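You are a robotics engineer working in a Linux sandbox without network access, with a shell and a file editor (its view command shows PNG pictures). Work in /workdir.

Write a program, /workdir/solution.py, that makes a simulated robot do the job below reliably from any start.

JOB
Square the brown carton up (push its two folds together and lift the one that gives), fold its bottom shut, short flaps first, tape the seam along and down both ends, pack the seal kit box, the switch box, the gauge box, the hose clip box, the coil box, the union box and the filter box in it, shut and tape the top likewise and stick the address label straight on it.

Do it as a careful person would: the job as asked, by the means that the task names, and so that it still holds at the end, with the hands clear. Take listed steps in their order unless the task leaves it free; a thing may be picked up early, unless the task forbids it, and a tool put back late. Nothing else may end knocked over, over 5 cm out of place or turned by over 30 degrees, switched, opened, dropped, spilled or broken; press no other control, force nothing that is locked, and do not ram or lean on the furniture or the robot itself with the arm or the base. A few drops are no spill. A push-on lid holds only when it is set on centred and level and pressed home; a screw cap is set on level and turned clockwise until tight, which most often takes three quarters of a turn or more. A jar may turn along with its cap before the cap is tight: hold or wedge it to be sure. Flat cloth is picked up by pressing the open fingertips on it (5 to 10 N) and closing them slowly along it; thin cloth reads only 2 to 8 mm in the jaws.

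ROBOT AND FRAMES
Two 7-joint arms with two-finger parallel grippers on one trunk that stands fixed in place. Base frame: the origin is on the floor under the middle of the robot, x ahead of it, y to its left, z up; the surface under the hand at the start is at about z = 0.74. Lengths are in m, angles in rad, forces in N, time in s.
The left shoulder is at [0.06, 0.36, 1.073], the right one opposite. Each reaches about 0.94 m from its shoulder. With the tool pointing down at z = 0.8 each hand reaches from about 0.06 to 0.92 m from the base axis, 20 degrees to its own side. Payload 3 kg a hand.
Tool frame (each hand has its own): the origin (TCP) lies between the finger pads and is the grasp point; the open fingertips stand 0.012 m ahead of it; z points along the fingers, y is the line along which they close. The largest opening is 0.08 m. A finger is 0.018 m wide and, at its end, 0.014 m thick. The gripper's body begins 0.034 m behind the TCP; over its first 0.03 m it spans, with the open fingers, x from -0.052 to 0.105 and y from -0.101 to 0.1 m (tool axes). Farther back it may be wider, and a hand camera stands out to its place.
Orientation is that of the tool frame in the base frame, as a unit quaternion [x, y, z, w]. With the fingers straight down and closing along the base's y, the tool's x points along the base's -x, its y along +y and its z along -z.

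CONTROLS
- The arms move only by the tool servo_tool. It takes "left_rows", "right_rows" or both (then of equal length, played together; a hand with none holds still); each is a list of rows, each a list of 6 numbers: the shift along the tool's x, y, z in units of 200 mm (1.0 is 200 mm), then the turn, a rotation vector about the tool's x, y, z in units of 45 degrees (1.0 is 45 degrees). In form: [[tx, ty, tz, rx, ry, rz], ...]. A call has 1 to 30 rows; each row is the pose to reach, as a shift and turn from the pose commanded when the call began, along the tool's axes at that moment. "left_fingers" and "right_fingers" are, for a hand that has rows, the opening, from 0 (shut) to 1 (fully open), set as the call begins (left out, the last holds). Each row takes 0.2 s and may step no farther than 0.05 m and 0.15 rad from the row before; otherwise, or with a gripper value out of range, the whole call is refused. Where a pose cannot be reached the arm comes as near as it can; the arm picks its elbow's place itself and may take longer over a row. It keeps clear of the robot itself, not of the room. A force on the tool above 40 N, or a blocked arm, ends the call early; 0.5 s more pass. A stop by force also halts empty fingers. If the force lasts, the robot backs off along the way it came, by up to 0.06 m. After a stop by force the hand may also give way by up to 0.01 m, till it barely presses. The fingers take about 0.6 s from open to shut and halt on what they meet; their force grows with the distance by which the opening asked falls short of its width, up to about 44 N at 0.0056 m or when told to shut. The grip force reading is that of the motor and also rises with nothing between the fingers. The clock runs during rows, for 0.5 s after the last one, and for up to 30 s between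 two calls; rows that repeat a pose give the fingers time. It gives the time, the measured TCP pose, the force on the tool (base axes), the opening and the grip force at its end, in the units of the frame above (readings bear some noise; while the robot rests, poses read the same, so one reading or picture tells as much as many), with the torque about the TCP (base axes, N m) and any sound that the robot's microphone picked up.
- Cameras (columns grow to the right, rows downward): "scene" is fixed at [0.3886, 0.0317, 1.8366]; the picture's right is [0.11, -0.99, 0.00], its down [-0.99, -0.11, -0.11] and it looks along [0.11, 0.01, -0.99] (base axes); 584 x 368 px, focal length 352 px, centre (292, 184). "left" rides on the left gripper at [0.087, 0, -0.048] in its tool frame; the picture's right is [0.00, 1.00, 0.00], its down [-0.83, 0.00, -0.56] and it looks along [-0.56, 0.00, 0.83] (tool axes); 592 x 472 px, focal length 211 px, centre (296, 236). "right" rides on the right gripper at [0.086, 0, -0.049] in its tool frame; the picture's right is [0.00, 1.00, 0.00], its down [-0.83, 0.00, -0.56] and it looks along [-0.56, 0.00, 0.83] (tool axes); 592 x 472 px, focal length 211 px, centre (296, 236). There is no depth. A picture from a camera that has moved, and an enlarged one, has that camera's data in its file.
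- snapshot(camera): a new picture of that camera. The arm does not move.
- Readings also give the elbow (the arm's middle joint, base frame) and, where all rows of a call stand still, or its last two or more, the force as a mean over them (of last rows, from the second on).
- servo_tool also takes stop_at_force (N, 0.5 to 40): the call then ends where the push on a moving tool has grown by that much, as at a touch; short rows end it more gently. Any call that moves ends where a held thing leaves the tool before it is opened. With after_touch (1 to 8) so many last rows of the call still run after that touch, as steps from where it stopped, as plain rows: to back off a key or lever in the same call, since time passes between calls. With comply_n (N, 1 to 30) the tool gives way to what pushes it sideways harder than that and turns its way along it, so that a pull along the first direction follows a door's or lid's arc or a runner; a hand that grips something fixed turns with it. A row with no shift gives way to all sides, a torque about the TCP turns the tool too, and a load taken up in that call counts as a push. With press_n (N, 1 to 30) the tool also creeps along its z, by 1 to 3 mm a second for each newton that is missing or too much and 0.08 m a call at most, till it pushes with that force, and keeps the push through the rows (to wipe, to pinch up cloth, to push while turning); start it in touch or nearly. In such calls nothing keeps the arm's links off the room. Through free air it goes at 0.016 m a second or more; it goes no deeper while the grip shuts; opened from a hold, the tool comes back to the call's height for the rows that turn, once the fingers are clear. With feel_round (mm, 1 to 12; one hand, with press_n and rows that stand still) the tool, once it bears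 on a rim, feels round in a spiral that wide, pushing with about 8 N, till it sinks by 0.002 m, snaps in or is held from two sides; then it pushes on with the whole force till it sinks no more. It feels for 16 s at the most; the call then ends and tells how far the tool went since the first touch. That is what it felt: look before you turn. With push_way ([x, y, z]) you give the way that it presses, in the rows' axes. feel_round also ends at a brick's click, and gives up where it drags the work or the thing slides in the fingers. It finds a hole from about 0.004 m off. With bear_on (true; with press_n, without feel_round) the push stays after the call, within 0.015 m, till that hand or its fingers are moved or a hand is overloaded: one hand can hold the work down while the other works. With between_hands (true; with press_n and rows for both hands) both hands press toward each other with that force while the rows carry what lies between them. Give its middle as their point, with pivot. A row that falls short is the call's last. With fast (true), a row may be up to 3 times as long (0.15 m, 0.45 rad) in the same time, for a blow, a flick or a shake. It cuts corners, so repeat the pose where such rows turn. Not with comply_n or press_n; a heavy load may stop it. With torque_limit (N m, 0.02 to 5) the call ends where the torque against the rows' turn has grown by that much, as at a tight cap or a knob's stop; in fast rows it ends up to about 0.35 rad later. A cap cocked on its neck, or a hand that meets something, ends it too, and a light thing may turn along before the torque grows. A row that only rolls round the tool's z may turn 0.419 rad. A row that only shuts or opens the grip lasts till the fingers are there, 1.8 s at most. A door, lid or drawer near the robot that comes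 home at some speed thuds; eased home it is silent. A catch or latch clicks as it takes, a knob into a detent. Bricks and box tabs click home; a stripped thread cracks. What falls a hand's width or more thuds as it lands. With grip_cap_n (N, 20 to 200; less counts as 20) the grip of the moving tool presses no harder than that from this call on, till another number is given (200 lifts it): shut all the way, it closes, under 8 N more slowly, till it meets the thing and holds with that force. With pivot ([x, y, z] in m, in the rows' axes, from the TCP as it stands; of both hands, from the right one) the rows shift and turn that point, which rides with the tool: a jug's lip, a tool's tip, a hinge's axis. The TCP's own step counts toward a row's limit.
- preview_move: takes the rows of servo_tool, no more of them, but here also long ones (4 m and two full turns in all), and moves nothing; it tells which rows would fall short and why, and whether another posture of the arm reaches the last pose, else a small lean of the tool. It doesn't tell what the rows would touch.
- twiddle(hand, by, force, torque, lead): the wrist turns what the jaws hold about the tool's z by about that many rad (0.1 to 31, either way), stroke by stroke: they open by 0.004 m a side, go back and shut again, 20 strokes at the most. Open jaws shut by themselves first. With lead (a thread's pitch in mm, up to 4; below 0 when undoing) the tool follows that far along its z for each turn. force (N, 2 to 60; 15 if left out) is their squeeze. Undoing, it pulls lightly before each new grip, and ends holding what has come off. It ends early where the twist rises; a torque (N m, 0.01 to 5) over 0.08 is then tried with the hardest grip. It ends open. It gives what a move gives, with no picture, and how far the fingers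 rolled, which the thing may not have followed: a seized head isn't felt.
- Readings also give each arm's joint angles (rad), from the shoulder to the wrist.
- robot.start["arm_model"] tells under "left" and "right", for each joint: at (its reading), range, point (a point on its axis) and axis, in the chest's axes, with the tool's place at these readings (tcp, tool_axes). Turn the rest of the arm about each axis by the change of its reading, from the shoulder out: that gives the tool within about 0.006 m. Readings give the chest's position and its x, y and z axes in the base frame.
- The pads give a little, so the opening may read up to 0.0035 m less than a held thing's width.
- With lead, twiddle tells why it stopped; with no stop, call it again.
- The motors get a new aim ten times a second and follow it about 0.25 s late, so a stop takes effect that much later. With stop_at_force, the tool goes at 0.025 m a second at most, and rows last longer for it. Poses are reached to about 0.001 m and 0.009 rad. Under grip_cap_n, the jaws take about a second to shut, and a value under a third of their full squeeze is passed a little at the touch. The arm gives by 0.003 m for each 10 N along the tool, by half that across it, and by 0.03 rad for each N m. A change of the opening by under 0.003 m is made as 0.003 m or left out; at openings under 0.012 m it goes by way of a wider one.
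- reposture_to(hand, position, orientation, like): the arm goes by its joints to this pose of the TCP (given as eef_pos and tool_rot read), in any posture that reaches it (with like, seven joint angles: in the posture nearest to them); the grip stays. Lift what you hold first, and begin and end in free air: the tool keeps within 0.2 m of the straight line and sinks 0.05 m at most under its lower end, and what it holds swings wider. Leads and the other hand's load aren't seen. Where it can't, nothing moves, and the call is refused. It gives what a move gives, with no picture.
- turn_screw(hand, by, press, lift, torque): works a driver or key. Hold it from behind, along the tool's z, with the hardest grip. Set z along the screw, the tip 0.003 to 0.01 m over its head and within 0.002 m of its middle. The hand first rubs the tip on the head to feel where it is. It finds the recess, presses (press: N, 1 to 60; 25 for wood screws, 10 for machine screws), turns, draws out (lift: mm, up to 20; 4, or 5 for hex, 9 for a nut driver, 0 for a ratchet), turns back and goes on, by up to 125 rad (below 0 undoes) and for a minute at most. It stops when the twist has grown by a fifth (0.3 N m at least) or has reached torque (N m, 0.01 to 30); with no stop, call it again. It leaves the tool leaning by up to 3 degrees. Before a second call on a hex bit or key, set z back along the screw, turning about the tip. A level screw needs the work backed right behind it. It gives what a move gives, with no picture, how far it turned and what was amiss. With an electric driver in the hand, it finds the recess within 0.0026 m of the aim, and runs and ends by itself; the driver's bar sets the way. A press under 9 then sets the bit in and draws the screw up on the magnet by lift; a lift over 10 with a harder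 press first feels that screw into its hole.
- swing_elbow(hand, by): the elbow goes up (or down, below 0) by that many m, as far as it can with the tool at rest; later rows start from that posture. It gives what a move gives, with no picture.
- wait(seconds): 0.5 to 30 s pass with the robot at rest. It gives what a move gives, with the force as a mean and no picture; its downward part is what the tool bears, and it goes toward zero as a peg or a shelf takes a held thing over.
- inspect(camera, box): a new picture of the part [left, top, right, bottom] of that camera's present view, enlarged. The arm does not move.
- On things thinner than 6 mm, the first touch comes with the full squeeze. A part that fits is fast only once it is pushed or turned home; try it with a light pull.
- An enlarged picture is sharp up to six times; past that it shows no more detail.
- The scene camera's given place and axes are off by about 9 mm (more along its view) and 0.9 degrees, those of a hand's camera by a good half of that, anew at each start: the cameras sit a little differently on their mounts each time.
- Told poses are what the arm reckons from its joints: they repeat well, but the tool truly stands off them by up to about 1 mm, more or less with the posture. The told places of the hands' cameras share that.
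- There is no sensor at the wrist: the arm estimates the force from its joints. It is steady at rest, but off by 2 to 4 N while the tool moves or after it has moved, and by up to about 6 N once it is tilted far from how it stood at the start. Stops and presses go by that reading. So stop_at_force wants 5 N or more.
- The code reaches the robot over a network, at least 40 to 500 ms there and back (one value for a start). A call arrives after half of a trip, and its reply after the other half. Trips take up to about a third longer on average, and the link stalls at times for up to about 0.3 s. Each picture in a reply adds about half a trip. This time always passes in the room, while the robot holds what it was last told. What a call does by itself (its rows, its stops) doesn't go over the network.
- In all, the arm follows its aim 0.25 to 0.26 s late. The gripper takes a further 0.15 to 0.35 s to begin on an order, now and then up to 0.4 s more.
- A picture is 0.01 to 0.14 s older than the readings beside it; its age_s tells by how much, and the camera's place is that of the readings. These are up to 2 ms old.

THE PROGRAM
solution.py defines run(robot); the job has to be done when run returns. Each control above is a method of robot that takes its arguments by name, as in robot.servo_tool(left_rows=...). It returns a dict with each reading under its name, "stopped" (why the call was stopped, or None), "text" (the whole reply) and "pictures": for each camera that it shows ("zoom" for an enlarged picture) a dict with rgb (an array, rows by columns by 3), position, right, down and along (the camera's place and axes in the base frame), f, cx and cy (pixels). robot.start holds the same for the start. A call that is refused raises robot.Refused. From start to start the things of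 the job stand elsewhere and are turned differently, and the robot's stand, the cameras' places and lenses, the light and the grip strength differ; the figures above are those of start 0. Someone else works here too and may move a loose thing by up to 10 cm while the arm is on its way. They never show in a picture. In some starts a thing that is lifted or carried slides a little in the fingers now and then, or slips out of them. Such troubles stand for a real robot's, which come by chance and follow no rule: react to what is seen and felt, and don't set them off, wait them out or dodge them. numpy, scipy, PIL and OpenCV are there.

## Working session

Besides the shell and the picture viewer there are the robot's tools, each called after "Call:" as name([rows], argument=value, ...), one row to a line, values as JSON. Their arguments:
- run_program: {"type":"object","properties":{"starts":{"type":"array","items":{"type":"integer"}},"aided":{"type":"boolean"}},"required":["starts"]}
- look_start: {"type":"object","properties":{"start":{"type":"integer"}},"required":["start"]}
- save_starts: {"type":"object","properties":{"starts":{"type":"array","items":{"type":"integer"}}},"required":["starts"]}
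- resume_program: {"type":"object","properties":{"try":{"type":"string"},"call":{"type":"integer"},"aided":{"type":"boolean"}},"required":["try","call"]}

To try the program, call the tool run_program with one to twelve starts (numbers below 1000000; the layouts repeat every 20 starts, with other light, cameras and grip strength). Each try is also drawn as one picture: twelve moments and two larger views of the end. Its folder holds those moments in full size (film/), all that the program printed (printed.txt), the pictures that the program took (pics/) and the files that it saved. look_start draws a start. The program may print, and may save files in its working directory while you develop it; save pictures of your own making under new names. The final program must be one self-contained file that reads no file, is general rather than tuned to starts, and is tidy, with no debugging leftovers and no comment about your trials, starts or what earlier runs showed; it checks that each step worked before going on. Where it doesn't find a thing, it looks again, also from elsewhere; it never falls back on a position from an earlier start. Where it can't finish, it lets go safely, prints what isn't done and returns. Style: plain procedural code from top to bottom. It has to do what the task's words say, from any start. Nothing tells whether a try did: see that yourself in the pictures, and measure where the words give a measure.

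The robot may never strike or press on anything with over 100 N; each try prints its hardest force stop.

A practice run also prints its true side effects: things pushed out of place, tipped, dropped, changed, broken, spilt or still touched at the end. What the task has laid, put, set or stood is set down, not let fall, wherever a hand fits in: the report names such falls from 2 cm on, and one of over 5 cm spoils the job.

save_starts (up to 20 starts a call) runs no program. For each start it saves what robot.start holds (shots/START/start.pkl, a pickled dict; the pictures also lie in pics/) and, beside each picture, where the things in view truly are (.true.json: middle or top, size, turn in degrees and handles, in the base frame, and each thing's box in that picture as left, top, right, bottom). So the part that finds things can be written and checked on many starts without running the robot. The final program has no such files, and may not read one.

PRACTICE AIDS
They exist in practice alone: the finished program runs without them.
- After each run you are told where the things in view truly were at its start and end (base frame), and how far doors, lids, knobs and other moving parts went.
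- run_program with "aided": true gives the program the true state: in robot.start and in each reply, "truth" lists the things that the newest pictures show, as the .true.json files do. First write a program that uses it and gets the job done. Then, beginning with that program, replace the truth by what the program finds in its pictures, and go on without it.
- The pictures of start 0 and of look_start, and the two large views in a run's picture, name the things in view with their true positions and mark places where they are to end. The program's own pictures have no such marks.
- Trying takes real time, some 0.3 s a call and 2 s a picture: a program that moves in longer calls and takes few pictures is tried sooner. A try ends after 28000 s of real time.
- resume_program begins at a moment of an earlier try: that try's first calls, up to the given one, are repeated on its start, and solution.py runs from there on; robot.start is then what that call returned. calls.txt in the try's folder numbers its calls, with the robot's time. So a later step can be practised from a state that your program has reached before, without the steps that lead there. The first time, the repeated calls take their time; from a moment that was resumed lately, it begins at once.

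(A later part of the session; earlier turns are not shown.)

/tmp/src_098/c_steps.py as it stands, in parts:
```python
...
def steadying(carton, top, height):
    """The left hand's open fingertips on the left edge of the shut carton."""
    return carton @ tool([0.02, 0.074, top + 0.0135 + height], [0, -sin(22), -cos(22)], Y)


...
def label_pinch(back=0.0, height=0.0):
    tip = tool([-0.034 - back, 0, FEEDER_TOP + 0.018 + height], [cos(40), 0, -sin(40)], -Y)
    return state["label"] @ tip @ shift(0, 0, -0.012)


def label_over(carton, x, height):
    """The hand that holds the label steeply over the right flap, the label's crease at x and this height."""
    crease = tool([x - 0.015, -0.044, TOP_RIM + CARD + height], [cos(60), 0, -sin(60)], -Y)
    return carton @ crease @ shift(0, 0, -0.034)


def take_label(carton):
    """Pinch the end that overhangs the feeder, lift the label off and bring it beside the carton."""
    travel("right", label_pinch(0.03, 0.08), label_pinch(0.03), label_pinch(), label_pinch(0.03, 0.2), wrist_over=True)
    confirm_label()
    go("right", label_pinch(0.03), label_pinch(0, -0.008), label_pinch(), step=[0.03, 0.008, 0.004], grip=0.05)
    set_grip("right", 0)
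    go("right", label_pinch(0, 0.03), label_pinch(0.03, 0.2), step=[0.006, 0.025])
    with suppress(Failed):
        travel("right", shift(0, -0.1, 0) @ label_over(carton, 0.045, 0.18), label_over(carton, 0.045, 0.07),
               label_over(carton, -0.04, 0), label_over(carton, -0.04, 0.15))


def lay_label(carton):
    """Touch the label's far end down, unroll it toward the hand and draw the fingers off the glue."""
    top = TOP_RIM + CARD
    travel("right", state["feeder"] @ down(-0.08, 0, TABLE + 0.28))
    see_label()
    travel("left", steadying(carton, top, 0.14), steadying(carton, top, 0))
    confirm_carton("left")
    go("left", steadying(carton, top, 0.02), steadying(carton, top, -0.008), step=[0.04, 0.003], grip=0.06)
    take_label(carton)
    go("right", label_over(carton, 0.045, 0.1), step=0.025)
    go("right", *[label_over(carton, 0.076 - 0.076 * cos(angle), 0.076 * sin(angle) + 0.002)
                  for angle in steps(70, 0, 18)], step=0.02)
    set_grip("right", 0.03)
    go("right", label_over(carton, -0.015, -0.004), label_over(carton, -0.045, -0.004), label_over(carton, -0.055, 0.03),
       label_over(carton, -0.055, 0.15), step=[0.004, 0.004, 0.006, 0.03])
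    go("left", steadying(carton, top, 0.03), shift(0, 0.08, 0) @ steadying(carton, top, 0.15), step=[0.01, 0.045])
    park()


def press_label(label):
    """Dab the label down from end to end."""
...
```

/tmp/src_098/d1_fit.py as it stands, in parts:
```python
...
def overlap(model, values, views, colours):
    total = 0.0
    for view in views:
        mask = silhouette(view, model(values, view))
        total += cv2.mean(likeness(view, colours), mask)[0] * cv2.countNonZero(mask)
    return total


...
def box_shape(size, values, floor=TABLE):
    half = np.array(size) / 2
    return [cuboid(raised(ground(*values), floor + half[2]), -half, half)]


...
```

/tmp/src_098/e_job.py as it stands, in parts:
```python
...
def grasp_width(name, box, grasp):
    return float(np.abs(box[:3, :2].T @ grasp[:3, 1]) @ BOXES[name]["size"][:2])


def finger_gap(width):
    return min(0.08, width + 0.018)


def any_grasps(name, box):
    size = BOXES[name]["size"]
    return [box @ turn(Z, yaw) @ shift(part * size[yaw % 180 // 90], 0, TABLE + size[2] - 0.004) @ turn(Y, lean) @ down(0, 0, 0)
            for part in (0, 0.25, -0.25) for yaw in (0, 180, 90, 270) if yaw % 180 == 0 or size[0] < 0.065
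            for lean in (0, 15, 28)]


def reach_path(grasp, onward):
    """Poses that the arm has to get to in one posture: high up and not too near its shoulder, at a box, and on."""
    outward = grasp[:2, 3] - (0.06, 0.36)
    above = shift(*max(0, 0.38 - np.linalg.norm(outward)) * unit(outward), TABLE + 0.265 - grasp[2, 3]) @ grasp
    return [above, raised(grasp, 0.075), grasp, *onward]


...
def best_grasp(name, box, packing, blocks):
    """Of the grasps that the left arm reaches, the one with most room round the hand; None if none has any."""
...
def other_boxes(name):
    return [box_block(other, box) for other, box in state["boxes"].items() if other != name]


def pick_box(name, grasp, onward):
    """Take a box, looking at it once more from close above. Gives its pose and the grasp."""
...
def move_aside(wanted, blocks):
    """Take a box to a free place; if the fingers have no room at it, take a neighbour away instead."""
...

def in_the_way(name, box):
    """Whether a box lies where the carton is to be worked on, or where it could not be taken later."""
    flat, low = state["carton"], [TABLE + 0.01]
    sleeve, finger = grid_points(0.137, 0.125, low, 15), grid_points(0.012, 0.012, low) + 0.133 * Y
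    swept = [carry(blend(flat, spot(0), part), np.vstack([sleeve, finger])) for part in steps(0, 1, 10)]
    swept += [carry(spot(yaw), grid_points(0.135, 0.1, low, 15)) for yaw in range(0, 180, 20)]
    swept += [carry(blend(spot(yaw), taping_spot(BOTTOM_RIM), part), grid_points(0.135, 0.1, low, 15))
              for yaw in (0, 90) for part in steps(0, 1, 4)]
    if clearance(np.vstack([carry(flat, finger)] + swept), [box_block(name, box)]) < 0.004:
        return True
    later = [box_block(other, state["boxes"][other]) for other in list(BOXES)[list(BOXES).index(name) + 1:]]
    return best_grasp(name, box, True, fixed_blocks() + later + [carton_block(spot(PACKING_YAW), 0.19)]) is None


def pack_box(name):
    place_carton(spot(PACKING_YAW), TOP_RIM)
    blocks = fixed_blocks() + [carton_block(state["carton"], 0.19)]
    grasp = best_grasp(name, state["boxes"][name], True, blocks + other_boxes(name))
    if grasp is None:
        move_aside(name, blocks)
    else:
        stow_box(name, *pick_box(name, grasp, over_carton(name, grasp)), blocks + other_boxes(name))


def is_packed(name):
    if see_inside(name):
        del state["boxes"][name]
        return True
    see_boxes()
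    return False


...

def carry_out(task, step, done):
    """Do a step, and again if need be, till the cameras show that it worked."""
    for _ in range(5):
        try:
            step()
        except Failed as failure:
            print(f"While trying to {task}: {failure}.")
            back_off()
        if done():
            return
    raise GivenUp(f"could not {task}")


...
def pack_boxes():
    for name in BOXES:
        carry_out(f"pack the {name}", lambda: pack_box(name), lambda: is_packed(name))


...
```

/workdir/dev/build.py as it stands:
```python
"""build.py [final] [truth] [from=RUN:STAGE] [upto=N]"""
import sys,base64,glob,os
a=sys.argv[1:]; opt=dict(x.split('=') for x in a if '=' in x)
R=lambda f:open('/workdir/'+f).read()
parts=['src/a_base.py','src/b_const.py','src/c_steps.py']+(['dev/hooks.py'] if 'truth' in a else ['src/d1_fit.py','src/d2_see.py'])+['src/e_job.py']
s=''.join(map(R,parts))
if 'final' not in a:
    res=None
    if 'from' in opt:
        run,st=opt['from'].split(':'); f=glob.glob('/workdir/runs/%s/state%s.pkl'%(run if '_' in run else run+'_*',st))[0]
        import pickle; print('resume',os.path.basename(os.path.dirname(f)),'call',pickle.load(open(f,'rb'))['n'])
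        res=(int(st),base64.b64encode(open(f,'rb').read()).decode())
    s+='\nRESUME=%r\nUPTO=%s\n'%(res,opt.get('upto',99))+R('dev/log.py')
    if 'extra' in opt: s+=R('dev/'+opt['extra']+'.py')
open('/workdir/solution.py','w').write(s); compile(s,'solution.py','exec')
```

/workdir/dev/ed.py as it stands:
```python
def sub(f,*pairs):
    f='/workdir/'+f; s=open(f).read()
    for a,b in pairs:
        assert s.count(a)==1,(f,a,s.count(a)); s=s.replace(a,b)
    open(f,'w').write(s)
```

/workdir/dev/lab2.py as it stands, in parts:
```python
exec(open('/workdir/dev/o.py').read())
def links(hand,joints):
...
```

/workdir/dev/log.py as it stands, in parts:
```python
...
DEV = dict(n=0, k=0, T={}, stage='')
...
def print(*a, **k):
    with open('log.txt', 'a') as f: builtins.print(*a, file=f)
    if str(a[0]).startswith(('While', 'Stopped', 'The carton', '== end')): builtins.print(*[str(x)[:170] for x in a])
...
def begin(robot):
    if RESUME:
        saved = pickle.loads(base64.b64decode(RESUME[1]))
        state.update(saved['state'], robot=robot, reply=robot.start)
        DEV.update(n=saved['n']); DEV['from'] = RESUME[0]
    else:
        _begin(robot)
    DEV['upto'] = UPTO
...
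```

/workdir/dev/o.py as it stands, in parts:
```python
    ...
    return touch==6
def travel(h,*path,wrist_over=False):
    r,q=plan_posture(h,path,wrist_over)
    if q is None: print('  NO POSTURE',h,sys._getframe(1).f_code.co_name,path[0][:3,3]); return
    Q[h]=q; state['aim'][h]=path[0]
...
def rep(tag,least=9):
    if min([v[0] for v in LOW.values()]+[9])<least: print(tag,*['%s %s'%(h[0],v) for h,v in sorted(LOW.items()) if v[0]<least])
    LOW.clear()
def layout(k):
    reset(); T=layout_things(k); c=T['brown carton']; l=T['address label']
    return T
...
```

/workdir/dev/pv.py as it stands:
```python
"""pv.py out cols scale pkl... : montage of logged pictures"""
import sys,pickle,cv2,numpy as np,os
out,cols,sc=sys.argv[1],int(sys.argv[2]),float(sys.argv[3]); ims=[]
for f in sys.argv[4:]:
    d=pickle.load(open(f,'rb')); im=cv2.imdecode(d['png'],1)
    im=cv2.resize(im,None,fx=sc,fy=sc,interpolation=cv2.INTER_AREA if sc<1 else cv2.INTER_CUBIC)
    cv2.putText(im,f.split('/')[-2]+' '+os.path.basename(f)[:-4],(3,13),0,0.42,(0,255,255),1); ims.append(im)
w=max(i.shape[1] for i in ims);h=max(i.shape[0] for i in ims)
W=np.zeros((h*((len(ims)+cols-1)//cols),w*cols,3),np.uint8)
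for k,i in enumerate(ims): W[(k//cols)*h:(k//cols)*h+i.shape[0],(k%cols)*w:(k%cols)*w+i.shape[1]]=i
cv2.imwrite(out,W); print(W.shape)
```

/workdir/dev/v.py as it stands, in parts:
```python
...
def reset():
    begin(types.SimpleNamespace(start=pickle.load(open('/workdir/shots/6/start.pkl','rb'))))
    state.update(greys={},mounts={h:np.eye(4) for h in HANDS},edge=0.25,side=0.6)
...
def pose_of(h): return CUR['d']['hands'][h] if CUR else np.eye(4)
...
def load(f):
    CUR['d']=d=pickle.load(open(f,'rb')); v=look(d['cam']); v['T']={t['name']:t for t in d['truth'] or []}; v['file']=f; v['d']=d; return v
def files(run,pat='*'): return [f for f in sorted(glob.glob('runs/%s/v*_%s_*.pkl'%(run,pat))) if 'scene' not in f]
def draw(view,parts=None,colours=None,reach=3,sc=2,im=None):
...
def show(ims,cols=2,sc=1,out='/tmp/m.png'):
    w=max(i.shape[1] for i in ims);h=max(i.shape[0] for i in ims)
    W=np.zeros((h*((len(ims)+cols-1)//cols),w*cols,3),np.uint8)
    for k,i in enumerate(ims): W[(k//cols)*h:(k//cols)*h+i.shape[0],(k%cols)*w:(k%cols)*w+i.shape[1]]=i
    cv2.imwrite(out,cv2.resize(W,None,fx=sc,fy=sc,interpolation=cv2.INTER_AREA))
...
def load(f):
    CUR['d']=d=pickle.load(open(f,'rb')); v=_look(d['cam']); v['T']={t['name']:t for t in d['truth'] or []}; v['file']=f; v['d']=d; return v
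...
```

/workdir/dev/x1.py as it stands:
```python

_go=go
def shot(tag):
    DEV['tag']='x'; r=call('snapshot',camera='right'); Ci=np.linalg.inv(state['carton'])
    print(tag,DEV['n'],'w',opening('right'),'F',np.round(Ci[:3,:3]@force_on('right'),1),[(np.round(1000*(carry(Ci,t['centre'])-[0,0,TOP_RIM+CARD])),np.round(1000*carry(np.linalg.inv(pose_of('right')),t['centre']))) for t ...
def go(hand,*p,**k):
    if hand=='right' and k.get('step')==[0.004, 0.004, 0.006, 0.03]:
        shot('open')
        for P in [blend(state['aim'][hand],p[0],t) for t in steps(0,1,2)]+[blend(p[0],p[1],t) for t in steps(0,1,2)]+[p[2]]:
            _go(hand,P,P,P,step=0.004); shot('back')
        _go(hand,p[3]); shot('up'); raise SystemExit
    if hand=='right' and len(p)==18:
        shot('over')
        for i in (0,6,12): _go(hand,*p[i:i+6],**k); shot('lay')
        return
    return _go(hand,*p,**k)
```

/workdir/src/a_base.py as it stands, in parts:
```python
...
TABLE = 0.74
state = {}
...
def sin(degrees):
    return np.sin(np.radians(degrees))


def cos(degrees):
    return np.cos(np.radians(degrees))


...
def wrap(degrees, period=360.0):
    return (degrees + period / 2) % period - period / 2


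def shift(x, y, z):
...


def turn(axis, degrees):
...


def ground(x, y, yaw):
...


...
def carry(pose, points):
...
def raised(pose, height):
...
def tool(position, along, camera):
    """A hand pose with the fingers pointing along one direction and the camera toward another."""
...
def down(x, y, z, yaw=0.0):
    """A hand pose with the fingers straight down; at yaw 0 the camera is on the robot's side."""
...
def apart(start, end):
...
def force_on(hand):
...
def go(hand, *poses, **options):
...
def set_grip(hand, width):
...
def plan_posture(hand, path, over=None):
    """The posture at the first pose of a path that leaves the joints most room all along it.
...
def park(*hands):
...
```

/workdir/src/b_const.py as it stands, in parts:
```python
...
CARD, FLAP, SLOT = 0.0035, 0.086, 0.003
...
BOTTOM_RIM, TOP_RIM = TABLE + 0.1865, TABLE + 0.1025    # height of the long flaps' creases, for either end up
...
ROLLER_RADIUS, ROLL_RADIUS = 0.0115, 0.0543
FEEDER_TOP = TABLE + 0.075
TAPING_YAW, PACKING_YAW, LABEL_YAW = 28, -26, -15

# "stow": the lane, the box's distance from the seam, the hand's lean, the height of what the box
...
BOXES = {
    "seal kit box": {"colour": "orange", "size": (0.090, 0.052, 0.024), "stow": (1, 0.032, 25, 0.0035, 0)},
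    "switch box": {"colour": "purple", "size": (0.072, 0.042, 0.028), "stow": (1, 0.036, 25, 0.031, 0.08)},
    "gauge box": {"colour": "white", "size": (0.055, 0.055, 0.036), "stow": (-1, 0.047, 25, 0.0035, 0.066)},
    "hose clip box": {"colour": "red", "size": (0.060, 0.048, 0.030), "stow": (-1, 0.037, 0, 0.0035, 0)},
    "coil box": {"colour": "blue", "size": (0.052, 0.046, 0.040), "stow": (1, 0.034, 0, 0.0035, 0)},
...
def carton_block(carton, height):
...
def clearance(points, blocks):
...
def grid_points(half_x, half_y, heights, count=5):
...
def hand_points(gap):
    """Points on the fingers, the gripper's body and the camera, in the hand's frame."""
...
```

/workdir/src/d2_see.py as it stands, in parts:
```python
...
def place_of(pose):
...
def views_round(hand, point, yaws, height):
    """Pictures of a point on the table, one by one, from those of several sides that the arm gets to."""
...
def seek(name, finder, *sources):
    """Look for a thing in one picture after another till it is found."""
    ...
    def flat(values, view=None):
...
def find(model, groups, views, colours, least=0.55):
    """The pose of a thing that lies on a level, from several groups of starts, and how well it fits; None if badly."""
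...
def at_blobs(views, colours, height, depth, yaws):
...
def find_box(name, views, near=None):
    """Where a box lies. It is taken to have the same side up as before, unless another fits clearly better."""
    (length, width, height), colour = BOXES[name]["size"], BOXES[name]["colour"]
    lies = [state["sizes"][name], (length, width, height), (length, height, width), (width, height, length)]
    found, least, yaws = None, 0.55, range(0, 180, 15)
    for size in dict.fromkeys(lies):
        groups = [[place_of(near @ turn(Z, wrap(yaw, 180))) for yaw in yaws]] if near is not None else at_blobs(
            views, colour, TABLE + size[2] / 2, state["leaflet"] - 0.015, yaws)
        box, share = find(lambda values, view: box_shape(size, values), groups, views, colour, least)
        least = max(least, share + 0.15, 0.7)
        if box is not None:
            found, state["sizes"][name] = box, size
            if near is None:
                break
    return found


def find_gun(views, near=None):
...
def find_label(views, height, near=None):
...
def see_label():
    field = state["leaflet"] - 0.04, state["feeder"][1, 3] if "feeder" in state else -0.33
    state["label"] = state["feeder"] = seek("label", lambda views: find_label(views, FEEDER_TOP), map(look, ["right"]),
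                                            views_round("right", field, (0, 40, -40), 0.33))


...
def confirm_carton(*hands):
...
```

```bash
cd /workdir && cat > /tmp/e.py <<'EOF'
exec(open('dev/ed.py').read())
sub('src/d2_see.py',
('''        groups = [[place_of(near @ turn(Z, wrap(yaw, 180))) for yaw in yaws]] if near is not None else at_blobs(
            views, colour, TABLE + size[2] / 2, state["leaflet"] - 0.015, yaws)
''','''        if near is None:
            groups = at_blobs(views, colour, TABLE + size[2] / 2, state["leaflet"] - 0.015, yaws)
        else:
            groups = [[place_of(near)] if size == lies[0] else [[*near[:2, 3], yaw] for yaw in yaws]]
'''),
('''    field = state["leaflet"] - 0.04, state["feeder"][1, 3] if "feeder" in state else -0.33
    state["label"] = state["feeder"] = seek("label", lambda views: find_label(views, FEEDER_TOP), map(look, ["right"]),
                                            views_round("right", field, (0, 40, -40), 0.33))
''','''    def on_feeder(views):
        label = find_label(views, FEEDER_TOP)
        return label if label is not None and apart(label, state.get("feeder", label))[0] < 0.11 else None

    field = state["leaflet"] - 0.04, state["feeder"][1, 3] if "feeder" in state else -0.33
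    state["label"] = state["feeder"] = seek("label", on_feeder, map(look, ["right"]),
                                            views_round("right", field, (0, 40, -40), 0.33))
'''))
sub('src/b_const.py',('''FEEDER_TOP = TABLE + 0.075
''','''FEEDER_TOP = TABLE + 0.075
LABEL_SIDE = 0.044                                      # the label's middle lies this far left of the seam
'''))
sub('src/c_steps.py',
('''over the right flap, the label's crease at x and this height."""
    crease = tool([x - 0.015, -0.044, TOP_RIM''','''over the left flap, the label's crease at x and this height."""
    crease = tool([x - 0.015, LABEL_SIDE, TOP_RIM'''),
('''label_pinch(0.03, 0.2), wrist_over=True)''','''label_pinch(0.03, 0.2),
           over=carton_block(carton, TOP_RIM + CARD - TABLE))'''),
('''    """Touch the label's far end down, unroll it toward the hand and draw the fingers off the glue."""
    top = TOP_RIM + CARD
    travel("right", state["feeder"] @ down(-0.08, 0, TABLE + 0.28))
    see_label()
    travel("left", steadying(carton, top, 0.14), steadying(carton, top, 0))
    confirm_carton("left")
    go("left", steadying(carton, top, 0.02), steadying(carton, top, -0.008), step=[0.04, 0.003], grip=0.06)
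''','''    """Touch the label's far end down and unroll it; the left hand pins it while the right one draws off the glue."""
    def pinning(x, height):
        return carton @ tool([x, LABEL_SIDE + 0.024, TOP_RIM + CARD + 0.013 + height], [0, -sin(48), -cos(48)], Y)

    travel("right", state["feeder"] @ down(-0.08, 0, TABLE + 0.28))
    see_label()
    confirm_carton("left")
    travel("left", pinning(0.1, 0.14), pinning(0.1, 0), pinning(0.045, 0))
    go("left", pinning(0.1, 0.02), pinning(0.1, -0.006), step=[0.04, 0.003], grip=0)
'''),
('''    set_grip("right", 0.03)
''','''    go("left", pinning(0.1, 0.018), pinning(0.045, 0.018), pinning(0.045, -0.006), step=[0.006, 0.015, 0.003])
    set_grip("right", 0.03)
'''),
('''    go("left", steadying(carton, top, 0.03), shift(0, 0.08, 0) @ steadying(carton, top, 0.15), step=[0.01, 0.045])
    park()


def press_label''','''    go("left", pinning(0.045, 0.03), shift(0, 0.08, 0) @ pinning(0.045, 0.15), step=[0.01, 0.045])
    park()


def press_label'''))
sub('src/e_job.py',
('''@ BOXES[name]["size"][:2])''','''@ state["sizes"][name][:2])'''),
('''def any_grasps(name, box):
    size = BOXES[name]["size"]''','''def any_grasps(name, box):
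    size = state["sizes"][name]'''),
('''def in_the_way(name, box):''','''def tipping_path(name, yaw, lean, tip):
    """The hand's path that takes a box which stands on a side, and tips it over one edge till it will settle flat."""
    _, width, height = state["sizes"][name]
    edge = np.sign(tip) * width / 2
    pivot = state["boxes"][name] @ turn(Z, yaw) @ shift(edge, 0, TABLE)
    return [raised(pivot, 0.002 * part) @ turn(Y, tip * part) @ shift(-edge, 0, height - 0.008) @ turn(Y, lean) @ down(0, 0, 0)
            for part in np.linspace(0, 1, 13)]


def lay_flat(name, blocks):
    """Lay a box flat that has fallen on a side; where there is no room for that, take it to a free place first."""
    gap = finger_gap(state["sizes"][name][0])
    points = np.vstack([hand_points(gap), grid_points(0.06, 0.06, (-0.15, -0.21, -0.27))])
    paths = [tipping_path(name, yaw, lean, tip) for yaw in (90, 270) for lean, tip in ((-15, 60), (0, 60), (45, -60))]
    rated = [(plan_posture("left", reach_path(path[0], path[4::4]))[0], index) for index, path in enumerate(paths)
             if clearance(np.vstack([carry(pose, points) for pose in path]), blocks + other_boxes(name)) > 0.004]
    slack, index = max(rated, default=(0, 0))
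    if slack < 0.04:
        move_aside(name, blocks)
        return
    path = paths[index]
    correction = pick_box(name, path[0], path[4::4])[1] @ np.linalg.inv(path[0])
    del state["box home"]
    go("left", *[correction @ pose for pose in path[1:]])
    set_grip("left", gap)
    state["sizes"][name] = BOXES[name]["size"]
    go("left", raised(state["aim"]["left"], 0.2), step=0.03)


def in_the_way(name, box):'''),
('''    grasp = best_grasp(name, state["boxes"][name], True, blocks + other_boxes(name))
    if grasp is None:
''','''    grasp = best_grasp(name, state["boxes"][name], True, blocks + other_boxes(name))
    if state["sizes"][name][2] > BOXES[name]["size"][2] + 0.005:
        lay_flat(name, blocks)
    elif grasp is None:
'''),
('''def carry_out(task, step, done):''','''def carry_out(task, step, done, tries=5):'''),
('''    for _ in range(5):
        try:''','''    for _ in range(tries):
        try:'''),
('''lambda: pack_box(name), lambda: is_packed(name))''','''lambda: pack_box(name), lambda: is_packed(name), 9)'''))
sub('dev/o.py',('''def travel(h,*path,wrist_over=False):
    r,q=plan_posture(h,path,wrist_over)''','''def travel(h,*path,over=None):
    r,q=plan_posture(h,path,over)'''))
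EOF
python3 /tmp/e.py
cat > dev/lab4.py <<'EOF'
exec(open('/workdir/dev/o.py').read())
from scipy.spatial import cKDTree
top=TOP_RIM+CARD
def surf(pose,gap):
    def bx(c,h): 
        g=[np.linspace(-a,a,max(2,int(2*a/0.006)+1)) for a in h]; P=np.stack(np.meshgrid(*g),-1).reshape(-1,3); return P[(np.abs(P)>np.array(h)-1e-6).any(1)]+c
    P=[bx([0,0,-0.067],[0.032,0.102,0.033]),bx([0.0265,0,-0.067],[0.079,0.03,0.033]),bx([0,0,-0.2],[0.055,0.055,0.1])]
    P+=[bx([0,s*(gap/2+0.009),-0.011],[0.010,0.009,0.023]) for s in (1,-1)]
    return carry(pose,np.vstack(P))
C=np.eye(4)
for lean in (40,48,56):
  for x,h,rp in ((0.1,0,[(0.076-0.076*cos(a),0.076*sin(a)) for a in (70,50,30,15,0)]),(0.045,0.018,[(0,0.002)]),(0.045,0,[(0,0.002)])):
    S=surf(tool([x, LABEL_SIDE + 0.024, top + 0.013 + h], [0, -sin(lean), -cos(lean)], Y),0)
    print(lean,x,h,[round(cKDTree(surf(label_over(C,*p),0.03)).query(S)[0].min(),3) for p in rp],'low',round(S[(np.abs(S[:,0])<0.126)&(np.abs(S[:,1])<0.091)][:,2].min()-top,4),round(S[:,2].min(),3))
for k in range(20):
    T=layout(k); l=T['address label']; state['label']=state['feeder']=ground(*l['centre'][:2],wrap(l['yaw']+90,180))
    for cx in ((0.48,) if l['centre'][0]<0.73 else (0.545,)):
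        lay_label(ground(cx,-0.03 if cx<0.5 else -0.08,-15)); rep('%d %.2f'%(k,cx),0.2)
EOF
python3 dev/lab4.py
```

```text
40 0.1 0 [np.float64(0.018), np.float64(0.018), np.float64(0.012), np.float64(0.012), np.float64(0.009)] low -0.0026 0.817
40 0.045 0.018 [np.float64(0.001)] low 0.0154 0.835
40 0.045 0 [np.float64(0.001)] low -0.0026 0.817
48 0.1 0 [np.float64(0.023), np.float64(0.023), np.float64(0.019), np.float64(0.018), np.float64(0.016)] low -0.0025 0.803
48 0.045 0.018 [np.float64(0.001)] low 0.0155 0.821
48 0.045 0 [np.float64(0.001)] low -0.0025 0.803
56 0.1 0 [np.float64(0.029), np.float64(0.029), np.float64(0.025), np.float64(0.025), np.float64(0.021)] low -0.002 0.791
56 0.045 0.018 [np.float64(0.002)] low 0.016 0.809
56 0.045 0 [np.float64(0.0)] low -0.002 0.791
3 0.55 r (0.15, ('take_label', 0.71, -0.46, 0.84), array([-0.88,  0.85,  0.61,  2.15, -0.48, -0.42, -1.95]))
```

```bash
cd /workdir && python3 - <<'EOF'
s=open('dev/lab4.py').read().split('for lean in')[0]
exec(s)
for yaw in (0,-15,-30):
 for lean in (40,48,56):
  out=[]
  for x,h,rp in ((0.1,0,[(0.076-0.076*cos(a),0.076*sin(a)) for a in (70,40,0)]),(0.045,0.018,[(0,0.002)]),(0.045,0,[(0,0.002)])):
    S=surf(shift(x, LABEL_SIDE + 0.024, top + 0.013 + h)@turn(Z,yaw)@tool([0.046,0,0], [0, -sin(lean), -cos(lean)], Y),0.08)
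    out+=[round(float(cKDTree(surf(label_over(C,*p),0.03)).query(S)[0].min()),3) for p in rp]
  print(yaw,lean,out,'low',round(S[(np.abs(S[:,0])<0.126)&(np.abs(S[:,1])<0.091)][:,2].min()-top,4),round(S[:,2].min(),3),'maxx',round(S[:,0].max(),3))
EOF
```

```text
0 40 [0.034, 0.034, 0.024, 0.002, 0.006] low -0.0026 0.817 maxx 0.193
0 48 [0.041, 0.039, 0.034, 0.002, 0.012] low -0.0025 0.803 maxx 0.193
0 56 [0.047, 0.043, 0.042, 0.006, 0.013] low -0.002 0.791 maxx 0.193
-15 40 [0.045, 0.044, 0.037, 0.006, 0.016] low -0.0026 0.817 maxx 0.211
-15 48 [0.051, 0.049, 0.045, 0.012, 0.019] low -0.0025 0.803 maxx 0.213
-15 56 [0.056, 0.054, 0.051, 0.017, 0.023] low -0.002 0.791 maxx 0.215
-30 40 [0.052, 0.055, 0.048, 0.017, 0.021] low -0.0026 0.817 maxx 0.25
-30 48 [0.061, 0.061, 0.055, 0.022, 0.027] low -0.0025 0.803 maxx 0.262
-30 56 [0.067, 0.068, 0.06, 0.026, 0.031] low -0.0151 0.791 maxx 0.272
```

```bash
cd /workdir && cat > /tmp/e.py <<'EOF'
exec(open('dev/ed.py').read())
sub('src/c_steps.py',
('''    def pinning(x, height):
        return carton @ tool([x, LABEL_SIDE + 0.024, TOP_RIM + CARD + 0.013 + height], [0, -sin(48), -cos(48)], Y)
''','''    def pinning(height):
        """Shut, the left fingers steady the carton beyond the label; open, the nearer one rests on its far end."""
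        place = shift(0.095, LABEL_SIDE + 0.006, TOP_RIM + CARD + 0.013 + height)
        return carton @ place @ turn(Z, -20) @ tool([0, 0, 0], [0, -sin(48), -cos(48)], Y)
'''),
('''    travel("left", pinning(0.1, 0.14), pinning(0.1, 0), pinning(0.045, 0))
    go("left", pinning(0.1, 0.02), pinning(0.1, -0.006), step=[0.04, 0.003], grip=0)
''','''    travel("left", pinning(0.14), pinning(0))
    go("left", pinning(0.02), pinning(-0.006), step=[0.04, 0.003], grip=0)
'''),
('''    go("left", pinning(0.1, 0.018), pinning(0.045, 0.018), pinning(0.045, -0.006), step=[0.006, 0.015, 0.003])
''','''    go("left", pinning(0.018), step=0.006)
    set_grip("left", 0.08)
    go("left", pinning(-0.006), pinning(-0.006), step=0.003)
'''),
('''pinning(0.045, 0.03), shift(0, 0.08, 0) @ pinning(0.045, 0.15)''','''pinning(0.03), shift(0, 0.08, 0) @ pinning(0.15)'''))
sub('dev/x1.py',("        shot('open')\n        for P in","        shot('open')\n        print('left F',force_on('left'))\n        _go(hand,*p,**k); shot('up'); return\n        for P in"),
("""        shot('over')
        for i in (0,6,12): _go(hand,*p[i:i+6],**k); shot('lay')
""","""        _go(hand,*p,**k); shot('lay'); print('left F',force_on('left'))
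"""))
EOF
python3 /tmp/e.py; python3 - <<'EOF'
s=open('/workdir/dev/lab4.py').read(); exec(s.split('for lean in')[0]); exec('for k in range(20)'+s.split('for k in range(20)')[1].replace('0.2)','0.22)'))
EOF
python3 dev/build.py from=098_start12:10 extra=x1
```

```text
3 0.55 r (0.15, ('take_label', 0.71, -0.46, 0.84), array([-0.88,  0.85,  0.61,  2.15, -0.48, -0.42, -1.95]))
7 0.55 r (0.2, ('take_label', 0.77, -0.25, 1.04), array([ 1.04,  0.57, -0.84,  1.9 ,  1.37,  0.06, -2.45]))
17 0.55 r (0.2, ('take_label', 0.77, -0.25, 1.04), array([ 1.04,  0.57, -0.84,  1.9 ,  1.37,  0.06, -2.45]))
resume 098_start12 call 432
```

Call:
resume_program(try="098_start12", call=432, aided=true)

```text
start 12: the program ran to its end; ended at 1003 s after 52 calls; force stops 0; side effects: none; picture: runs/100_start12/film.png
truly, at the start (base frame, m): brown carton middle [0.673, -0.098, 0.742], turned -83.0 degrees; seal kit box middle [0.482, 0.257, 0.752], turned -90.0 degrees; brown carton inside top [0.629, -0.103, 0.828], turned -83.0 degrees; switch box middle [0.578, 0.32, 0.754], turned -121.0 degrees; gauge box middle [0.542, 0.139, 0.758], turned -127.0 degrees; hose clip box middle [0.675, 0.122, 0.755], turned 163.0 degrees; coil box middle [0.675, 0.215, 0.76], turned 165.0 degrees; union box middle [0.771, 0.207, 0.753], turned 114.0 degrees; filter box middle [0.673, 0.291, 0.759], turned 1.0 degrees; address label middle [0.909, -0.309, 0.815], turned -98.0 degrees; brown carton back bottom flap middle [0.6, -0.278, 0.752], turned to 0.0 degrees (shut 90.0, open 0.0); brown carton front bottom flap middle [0.58, -0.109, 0.742], turned to 0.0 degrees (shut 90.0, open 0.0); brown carton back wall middle [0.693, -0.267, 0.752], turned to 178.0 degrees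 (shut 90.0, open 0.0); brown carton left bottom flap middle [0.579, -0.074, 0.749], turned to 0.0 degrees (shut 90.0, open 0.0); brown carton left wall middle [0.669, -0.063, 0.749], turned to 2.0 degrees (shut 90.0, open 0.0); brown carton back top flap middle [0.786, -0.256, 0.752], turned to 0.0 degrees (shut 90.0, open 0.0)
truly, at the end (base frame, m): brown carton middle [0.536, -0.168, 0.792], turned 165.0 degrees; address label middle [0.57, -0.043, 0.845], turned -105.0 degrees; brown carton front top flap middle [0.547, -0.126, 0.843], turned to 90.0 degrees (shut 90.0, open 0.0); brown carton back top flap middle [0.564, -0.041, 0.843], turned to 90.1 degrees (shut 90.0, open 0.0); brown carton right top flap middle [0.48, -0.063, 0.839], turned to 89.8 degrees (shut 90.0, open 0.0); brown carton back wall middle [0.575, 0.001, 0.792], turned to 91.7 degrees (shut 90.0, open 0.0); brown carton right wall middle [0.438, -0.053, 0.792], turned to 88.3 degrees (shut 90.0, open 0.0); brown carton left top flap middle [0.632, -0.104, 0.839], turned to 89.8 degrees (shut 90.0, open 0.0)
truly, parts that move: brown carton back bottom flap turns from 90 (shut) to 0 (open) degrees: 0 at the start, 0 to 0 on the way, 0 at the end; brown carton front bottom flap turns from 90 (shut) to 0 (open) degrees: 0 at the start, 0 to 0 on the way, 0 at the end; brown carton back wall turns from 90 (shut) to 0 (open) degrees: 178 at the start, 91.7 to 178 on the way, 91.7 at the end; brown carton left bottom flap turns from 90 (shut) to 0 (open) degrees: 0 at the start, 0 to 0 on the way, 0 at the end; brown carton left wall turns from 90 (shut) to 0 (open) degrees: 2 at the start, 2 to 88.3 on the way, 88.3 at the end; brown carton back top flap turns from 90 (shut) to 0 (open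) degrees: 0 at the start, 0 to 90.2 on the way, 90.1 at the end; brown carton right top flap turns from 90 (shut) to 0 (open) degrees: 89.9 at the start, 89.8 to 89.9 on the way, 89.8 at the end; brown carton front top flap turns from 90 (shut) to 0 (open) degrees: 90.1 at the start, 90 to 90.1 on the way, 90 at the end
The carton is packed, taped and labelled.
== end: call 484 t=1002
```

```bash
cd /workdir && cut -c1-200 runs/100_start12/log.txt; python3 dev/pv.py /tmp/a.png 3 0.8 runs/100_start12/*_x_*.pkl; python3 dev/build.py from=098_start18:7 extra=x1
```

```text
== stage 10 sticking the label on: call 432 t=908
    carton upright [  0.556  -0.084 -15.092] rack 91.5 [90. 90. 85. 85.] share 0.96 err [19.8 84.3] -0.1
     label [ 0.908 -0.308 -8.126] err [-1.2  0.6] -0.1
lay 457 w 0.0002 F [-1.5 -3.1 -1.2] [(array([13., 44., 16.]), array([ -1., -33.,  37.]))]
left F [ 0.3 -2.  13. ]
open 462 w 0.0302 F [-2.  -1.8 -1.6] [(array([ 7., 43., 11.]), array([ -0., -25.,  38.]))]
left F [ 0.7 -2.8 14. ]
up 464 w 0.0302 F [-0.9  0.1 -3. ] [(array([ 3., 43., -1.]), array([ -0.,  11., 203.]))]
    carton upright [  0.555  -0.084 -14.611] rack 91.2 [90. 90. 85. 85.] share 0.85 err [18.6 83.7] 0.4
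     label on carton True [0.003 0.043 0.119]
    carton upright [  0.555  -0.084 -14.657] rack 91.3 [90. 90. 85. 85.] share 0.86 err [18.9 83.7] 0.3
     label on carton True [0.003 0.043 0.132]
The carton is packed, taped and labelled.
== end: call 484 t=1002
(378, 1422, 3)
resume 098_start18 call 188
```

View /tmp/a.png

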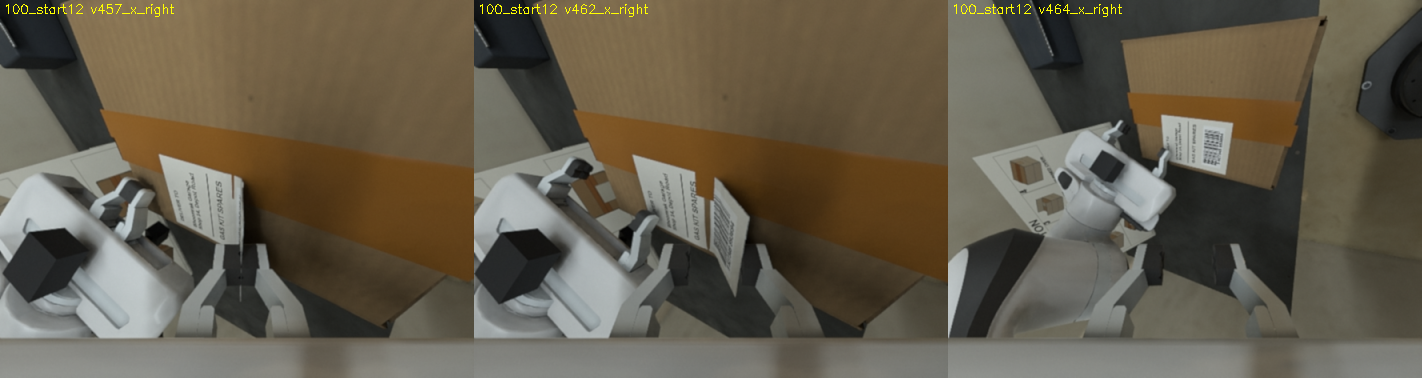

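Call:
resume_program(try="098_start18", call=188, aided=true)

```text
start 18: the program ran to its end; ended at 475 s after 0 calls; force stops 0; side effects: none; picture: runs/101_start18/film.png
truly, at the start (base frame, m): brown carton middle [0.5, -0.057, 0.742], turned -96.0 degrees; seal kit box middle [0.43, 0.362, 0.752], turned -52.0 degrees; brown carton inside top [0.456, -0.052, 0.828], turned -96.0 degrees; switch box middle [0.697, 0.271, 0.754], turned 161.0 degrees; gauge box middle [0.734, 0.081, 0.758], turned -113.0 degrees; hose clip box middle [0.61, 0.151, 0.755], turned 104.0 degrees; coil box middle [0.606, 0.24, 0.76], turned -15.0 degrees; union box middle [0.518, 0.128, 0.753], turned 47.0 degrees; filter box middle [0.395, 0.247, 0.759], turned -141.0 degrees; address label middle [0.781, -0.317, 0.815], turned -102.0 degrees; brown carton back top flap middle [0.576, -0.236, 0.752], turned to 0.0 degrees (shut 90.0, open 0.0); brown carton front top flap middle [0.594, -0.067, 0.742], turned to 0.0 degrees (shut 90.0, open 0.0); brown carton left top flap middle [0.594, -0.031, 0.749], turned to 0.0 degrees (shut 90.0, open 0.0); brown carton back wall middle [0.483, -0.226, 0.752], turned to 178.0 degrees (shut 90.0, open 0.0); brown carton right top flap middle [0.569, -0.27, 0.745], turned to -0.0 degrees (shut 90.0, open 0.0); brown carton left wall middle [0.504, -0.022, 0.749], turned to 2.0 degrees (shut 90.0, open 0.0)
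truly, at the end (base frame, m): brown carton middle [0.519, -0.102, 0.792], turned -26.0 degrees; seal kit box middle [0.43, 0.362, 0.752], turned -52.0 degrees; brown carton inside top [0.48, -0.18, 0.748], turned -26.0 degrees; switch box middle [0.697, 0.271, 0.754], turned 161.0 degrees; gauge box middle [0.734, 0.081, 0.758], turned -113.0 degrees; hose clip box middle [0.61, 0.151, 0.755], turned 104.0 degrees; coil box middle [0.606, 0.24, 0.76], turned -15.0 degrees; union box middle [0.518, 0.128, 0.753], turned 47.0 degrees; filter box middle [0.395, 0.247, 0.759], turned -141.0 degrees; address label middle [0.781, -0.317, 0.815], turned -102.0 degrees; brown carton back top flap middle [0.444, -0.257, 0.887], turned to 0.9 degrees (shut 90.0, open 0.0); brown carton left top flap middle [0.372, -0.126, 0.883], turned to 0.0 degrees (shut 90.0, open 0.0); brown carton front top flap middle [0.519, -0.102, 0.886], turned to 0.1 degrees (shut 90.0, open 0.0); brown carton right top flap middle [0.59, -0.234, 0.883], turned to 0.0 degrees (shut 90.0, open 0.0); brown carton back wall middle [0.443, -0.258, 0.793], turned to 90.7 degrees (shut 90.0, open 0.0); brown carton left wall middle [0.372, -0.126, 0.793], turned to 89.3 degrees (shut 90.0, open 0.0)
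truly, parts that move: brown carton back top flap turns from 90 (shut) to 0 (open) degrees: 0 at the start, 0 to 1.1 on the way, 0.9 at the end; brown carton front top flap turns from 90 (shut) to 0 (open) degrees: 0 at the start, -0.6 to 0.3 on the way, 0.1 at the end; brown carton left top flap turns from 90 (shut) to 0 (open) degrees: 0 at the start, 0 to 0 on the way, 0 at the end; brown carton back wall turns from 90 (shut) to 0 (open) degrees: 178 at the start, 45.1 to 178 on the way, 90.7 at the end; brown carton right top flap turns from 90 (shut) to 0 (open) degrees: -0 at the start, -0 to -0 on the way, 0 at the end; brown carton left wall turns from 90 (shut) to 0 (open) degrees: 2 at the start, 2 to 90.7 on the way, 89.3 at the end; brown carton back bottom flap turns from 90 (shut) to 0 (open) degrees: 0 at the start, 0 to 90.3 on the way, 89.9 at the end; brown carton front bottom flap turns from 90 (shut) to 0 (open) degrees: 0 at the start, -0.2 to 90.3 on the way, 90.1 at the end
Traceback (most recent call last):
  File "solution.py", line 1774, in run
    stage()
    ~~~~~^^
  File "solution.py", line 1875, in stage
    fn()
    ~~^^
  File "solution.py", line 1730, in pack_boxes
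    carry_out(f"pack the {name}", lambda: pack_box(name), lambda: is_packed(name), 9)
    ~~~~~~~~~^^^^^^^^^^^^^^^^^^^^^^^^^^^^^^^^^^^^^^^^^^^^^^^^^^^^^^^^^^^^^^^^^^^^^^^^
  File "solution.py", line 1628, in carry_out
    step()
    ~~~~^^
  File "solution.py", line 1730, in <lambda>
    carry_out(f"pack the {name}", lambda: pack_box(name), lambda: is_packed(name), 9)
                                          ~~~~~~~~^^^^^^
  File "solution.py", line 1565, in pack_box
    grasp = best_grasp(name, state["boxes"][name], True, blocks + other_boxes(name))
                                                                  ~~~~~~~~~~~^^^^^^
  File "solution.py", line 1450, in other_boxes
    return [box_block(other, box) for other, box in state["boxes"].items() if other != name]
            ~~~~~~~~~^^^^^^^^^^^^
  File "solution.py", line 319, in box_block
    half = np.array(state["sizes"][name]) / 2
                    ~~~~~^^^^^^^^^
KeyError: 'sizes'
Stopped: 'sizes'. Not done: packing the boxes, folding the top shut, taping the top, sticking the label on.
== end: call 188 t=475
```

```bash
cd /workdir && python3 - <<'EOF'
exec(open('dev/ed.py').read())
sub('dev/log.py',("        DEV.update(n=saved['n'])","        state.setdefault('sizes',{n:b['size'] for n,b in BOXES.items()})\n        DEV.update(n=saved['n'])"))
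EOF
cat > dev/tip.py <<'EOF'
exec(open('/workdir/dev/v.py').read())
import collections
def use(run):
    s=pickle.load(open('runs/%s/state7.pkl'%run,'rb'))['state']; reset(); state.update(s)
use('098_start18')
V=[load(f) for f in sorted(glob.glob('runs/098_start18/v2[34]*seeboxes*'))[:2]]
b=find_box('gauge box',V); print(place_of(b),state['sizes']['gauge box'])
v=load(glob.glob('runs/098_start18/v244*')[0]); t=time.time(); b=find_box('gauge box',[v],b); print(place_of(b),state['sizes']['gauge box'],v['T']['gauge box']['centre'],time.time()-t)
b=find_box('gauge box',V); print(place_of(b),state['sizes']['gauge box'])
# no flat box may be taken for a tipped one
n=0
for run in sorted(os.path.basename(d) for d in glob.glob('runs/09[38]_start*')):
    if not os.path.exists('runs/%s/state7.pkl'%run): continue
    for f in files(run,'confirmbox'):
        use(run); v=load(f); p=pose_of('left')[:2,3]
        name=min((x for x in BOXES if x in v['T']),key=lambda x:np.linalg.norm(v['T'][x]['centre'][:2]-p)); T=v['T'][name]
        near=max((ground(*T['centre'][:2],T['yaw']+a) for a in (0,90)),key=lambda g:overlap(lambda x,w:box_shape(BOXES[name]['size'],x),place_of(g),[v],BOXES[name]['colour']))
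        b=find_box(name,[v],near@shift(0.002,-0.002,0)); n+=1
        if b is None or state['sizes'][name]!=BOXES[name]['size']: print(f,name,b is not None,state['sizes'][name],T['centre'])
print(n)
EOF
python3 dev/tip.py;  python3 dev/build.py from=098_start18:7 extra=x1
```

```text
[np.float64(0.6663596019915218), np.float64(-0.0002178112897638436), np.float64(43.70857801277616)] (0.055, 0.055, 0.036)
[np.float64(0.6595647961647801), np.float64(0.004506391195931239), np.float64(38.26952674262558)] (0.055, 0.036, 0.055) [0.66, 0.007, 0.767] 0.032950401306152344
[np.float64(0.6577846141612756), np.float64(0.005334578524705877), np.float64(38.24512646589607)] (0.055, 0.036, 0.055)
runs/093_start12/v227_confirmbox_left.pkl gauge box False (0.055, 0.055, 0.036) [0.542, 0.139, 0.758]
runs/098_start18/v244_confirmbox_left.pkl gauge box True (0.055, 0.036, 0.055) [0.66, 0.007, 0.767]
runs/098_start18/v257_confirmbox_left.pkl gauge box False (0.055, 0.055, 0.036) [0.66, 0.007, 0.767]
runs/098_start18/v270_confirmbox_left.pkl gauge box False (0.055, 0.055, 0.036) [0.66, 0.007, 0.767]
runs/098_start18/v283_confirmbox_left.pkl gauge box True (0.055, 0.036, 0.055) [0.66, 0.007, 0.767]
81
resume 098_start18 call 188
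```

```bash
cd /workdir && cat > /tmp/t.py <<'EOF'
exec(open('/workdir/dev/tip.py').read().split("use('098_start18')")[0])
ims=[]
for run,n in (('093_start12','v227'),('098_start18','v257'),('098_start18','v270')):
    use(run); v=load(glob.glob('runs/%s/%s*'%(run,n))[0]); c=v['T']['gauge box']['centre']
    for size in ((0.055,0.055,0.036),(0.055,0.036,0.055)):
        b,s=find(lambda x,w:box_shape(size,x),[[[*c[:2],y] for y in range(0,180,15)]],[v],'white',0); print(n,size,np.array(place_of(b)),round(s,2))
        if (size[2]>0.04)==(run[2]=='8'): ims.append(draw(v,box_shape(size,place_of(b)),'white',sc=1))
show(ims,3,0.9)
EOF
python3 /tmp/t.py; grep -n "gauge" runs/093_start12/log.txt | cut -c1-150
```

```text
v227 (0.055, 0.055, 0.036) [ 0.5432  0.1384 52.8286] 0.65
v227 (0.055, 0.036, 0.055) [ 0.5418  0.1414 54.217 ] 0.09
v257 (0.055, 0.055, 0.036) [ 0.6718  0.0259 38.4632] 0.44
v257 (0.055, 0.036, 0.055) [ 0.6667  0.0102 38.2952] 0.48
v270 (0.055, 0.055, 0.036) [ 0.6718  0.0267 38.2769] 0.45
v270 (0.055, 0.036, 0.055) [ 0.6594  0.0045 38.2641] 0.69
26:     gauge box [  0.543   0.138 142.713] err [ 1.3 -0.7] -0.3
```

View /tmp/m.png

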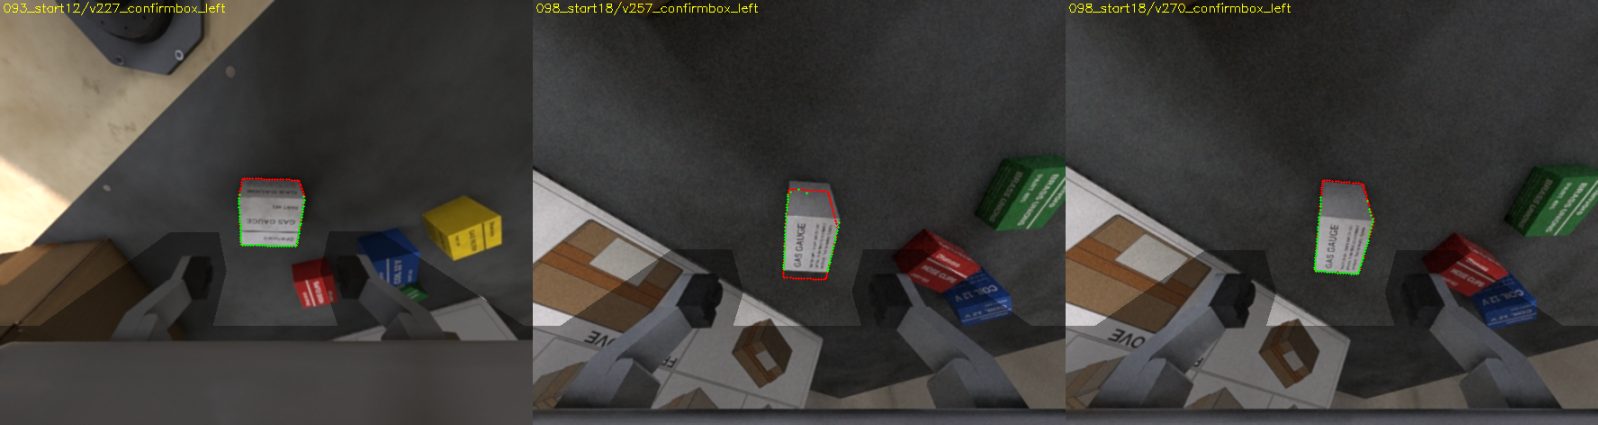

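```bash
cd /workdir && cat > /tmp/t.py <<'EOF'
exec(open('/workdir/dev/tip.py').read().split("use('098_start18')")[0])
def pale(v,k,K):
    hue,sat,val=cv2.split(v['hsv'])
    bg=cv2.medianBlur(np.clip(100*val,0,255).astype(np.uint8),K)/100
    m=np.minimum(20*(0.2-sat),6*(val/np.clip(k*bg,0.3,1.5)-1)) if k else None
    if k: v['maps']['white']=(np.clip(m,-1,1)*v['free']).astype(np.float32)
    else: v['maps'].pop('white',None)
res=collections.defaultdict(list); name='gauge box'
for run in sorted(os.path.basename(d) for d in glob.glob('runs/0[89][0-9]_start*')):
    if not os.path.exists('runs/%s/state7.pkl'%run): continue
    use(run)
    for f in files(run,'confirmbox')+files(run,'seeboxes')[:2]:
        v=load(f); p=pose_of('left')[:2,3]
        if name not in v['T']: continue
        T=v['T'][name]; c=np.array(T['centre']); close='confirm' in f
        if close and np.linalg.norm(c[:2]-p)>0.035: continue
        size=(0.055,0.036,0.055) if c[2]>0.763 else (0.055,0.055,0.036)
        for k,K in ((0,3),(1.2,151),(1.3,151),(1.2,91)):
            pale(v,k,K)
            groups=[[[c[0]+0.003,c[1]-0.002,y] for y in range(0,180,15)]] if close else at_blobs([v],'white',TABLE+0.018,state['leaflet']-0.015,range(0,180,15))
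            b,s=find(lambda x,w:box_shape(size,x),groups,[v],'white',-1)
            res[close,k,K].append((s,1000*np.linalg.norm(b[:2,3]-c[:2]) if b is not None else 999))
for key,r in sorted(res.items()):
    r=np.array(r); print(key,len(r),'share',np.round(np.sort(r[:,0])[:8],2),'med %.2f'%np.median(r[:,0]),'err',np.round(np.sort(r[:,1])[-5:],1))
EOF
python3 /tmp/t.py
```

```text
(False, 0, 3) 12 share [0.24 0.5  0.53 0.54 0.54 0.61 0.63 0.66] med 0.62 err [ 10.5  22.1 479.4 612.1 647.4]
(False, 1.2, 91) 12 share [0.24 0.5  0.54 0.59 0.61 0.68 0.69 0.77] med 0.68 err [  6.4  21.2  22.1 479.4 612.1]
(False, 1.2, 151) 12 share [0.24 0.53 0.54 0.56 0.61 0.66 0.68 0.74] med 0.67 err [  1.9   6.7  22.1 479.4 612.1]
(False, 1.3, 151) 12 share [0.24 0.5  0.53 0.54 0.61 0.63 0.65 0.66] med 0.64 err [  6.8   8.2  22.1 479.4 612.1]
(True, 0, 3) 25 share [0.43 0.64 0.65 0.67 0.67 0.69 0.69 0.73] med 0.81 err [2.7 3.  3.3 3.4 3.7]
(True, 1.2, 91) 25 share [0.71 0.89 0.94 0.94 0.95 0.95 0.98 0.98] med 1.00 err [2.4 3.  3.3 3.4 3.7]
(True, 1.2, 151) 25 share [0.74 0.92 0.93 0.96 0.96 0.97 0.99 0.99] med 1.00 err [2.4 3.  3.3 3.5 3.7]
(True, 1.3, 151) 25 share [0.68 0.81 0.85 0.86 0.87 0.87 0.88 0.99] med 1.00 err [2.4 3.  3.3 3.4 3.7]
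```

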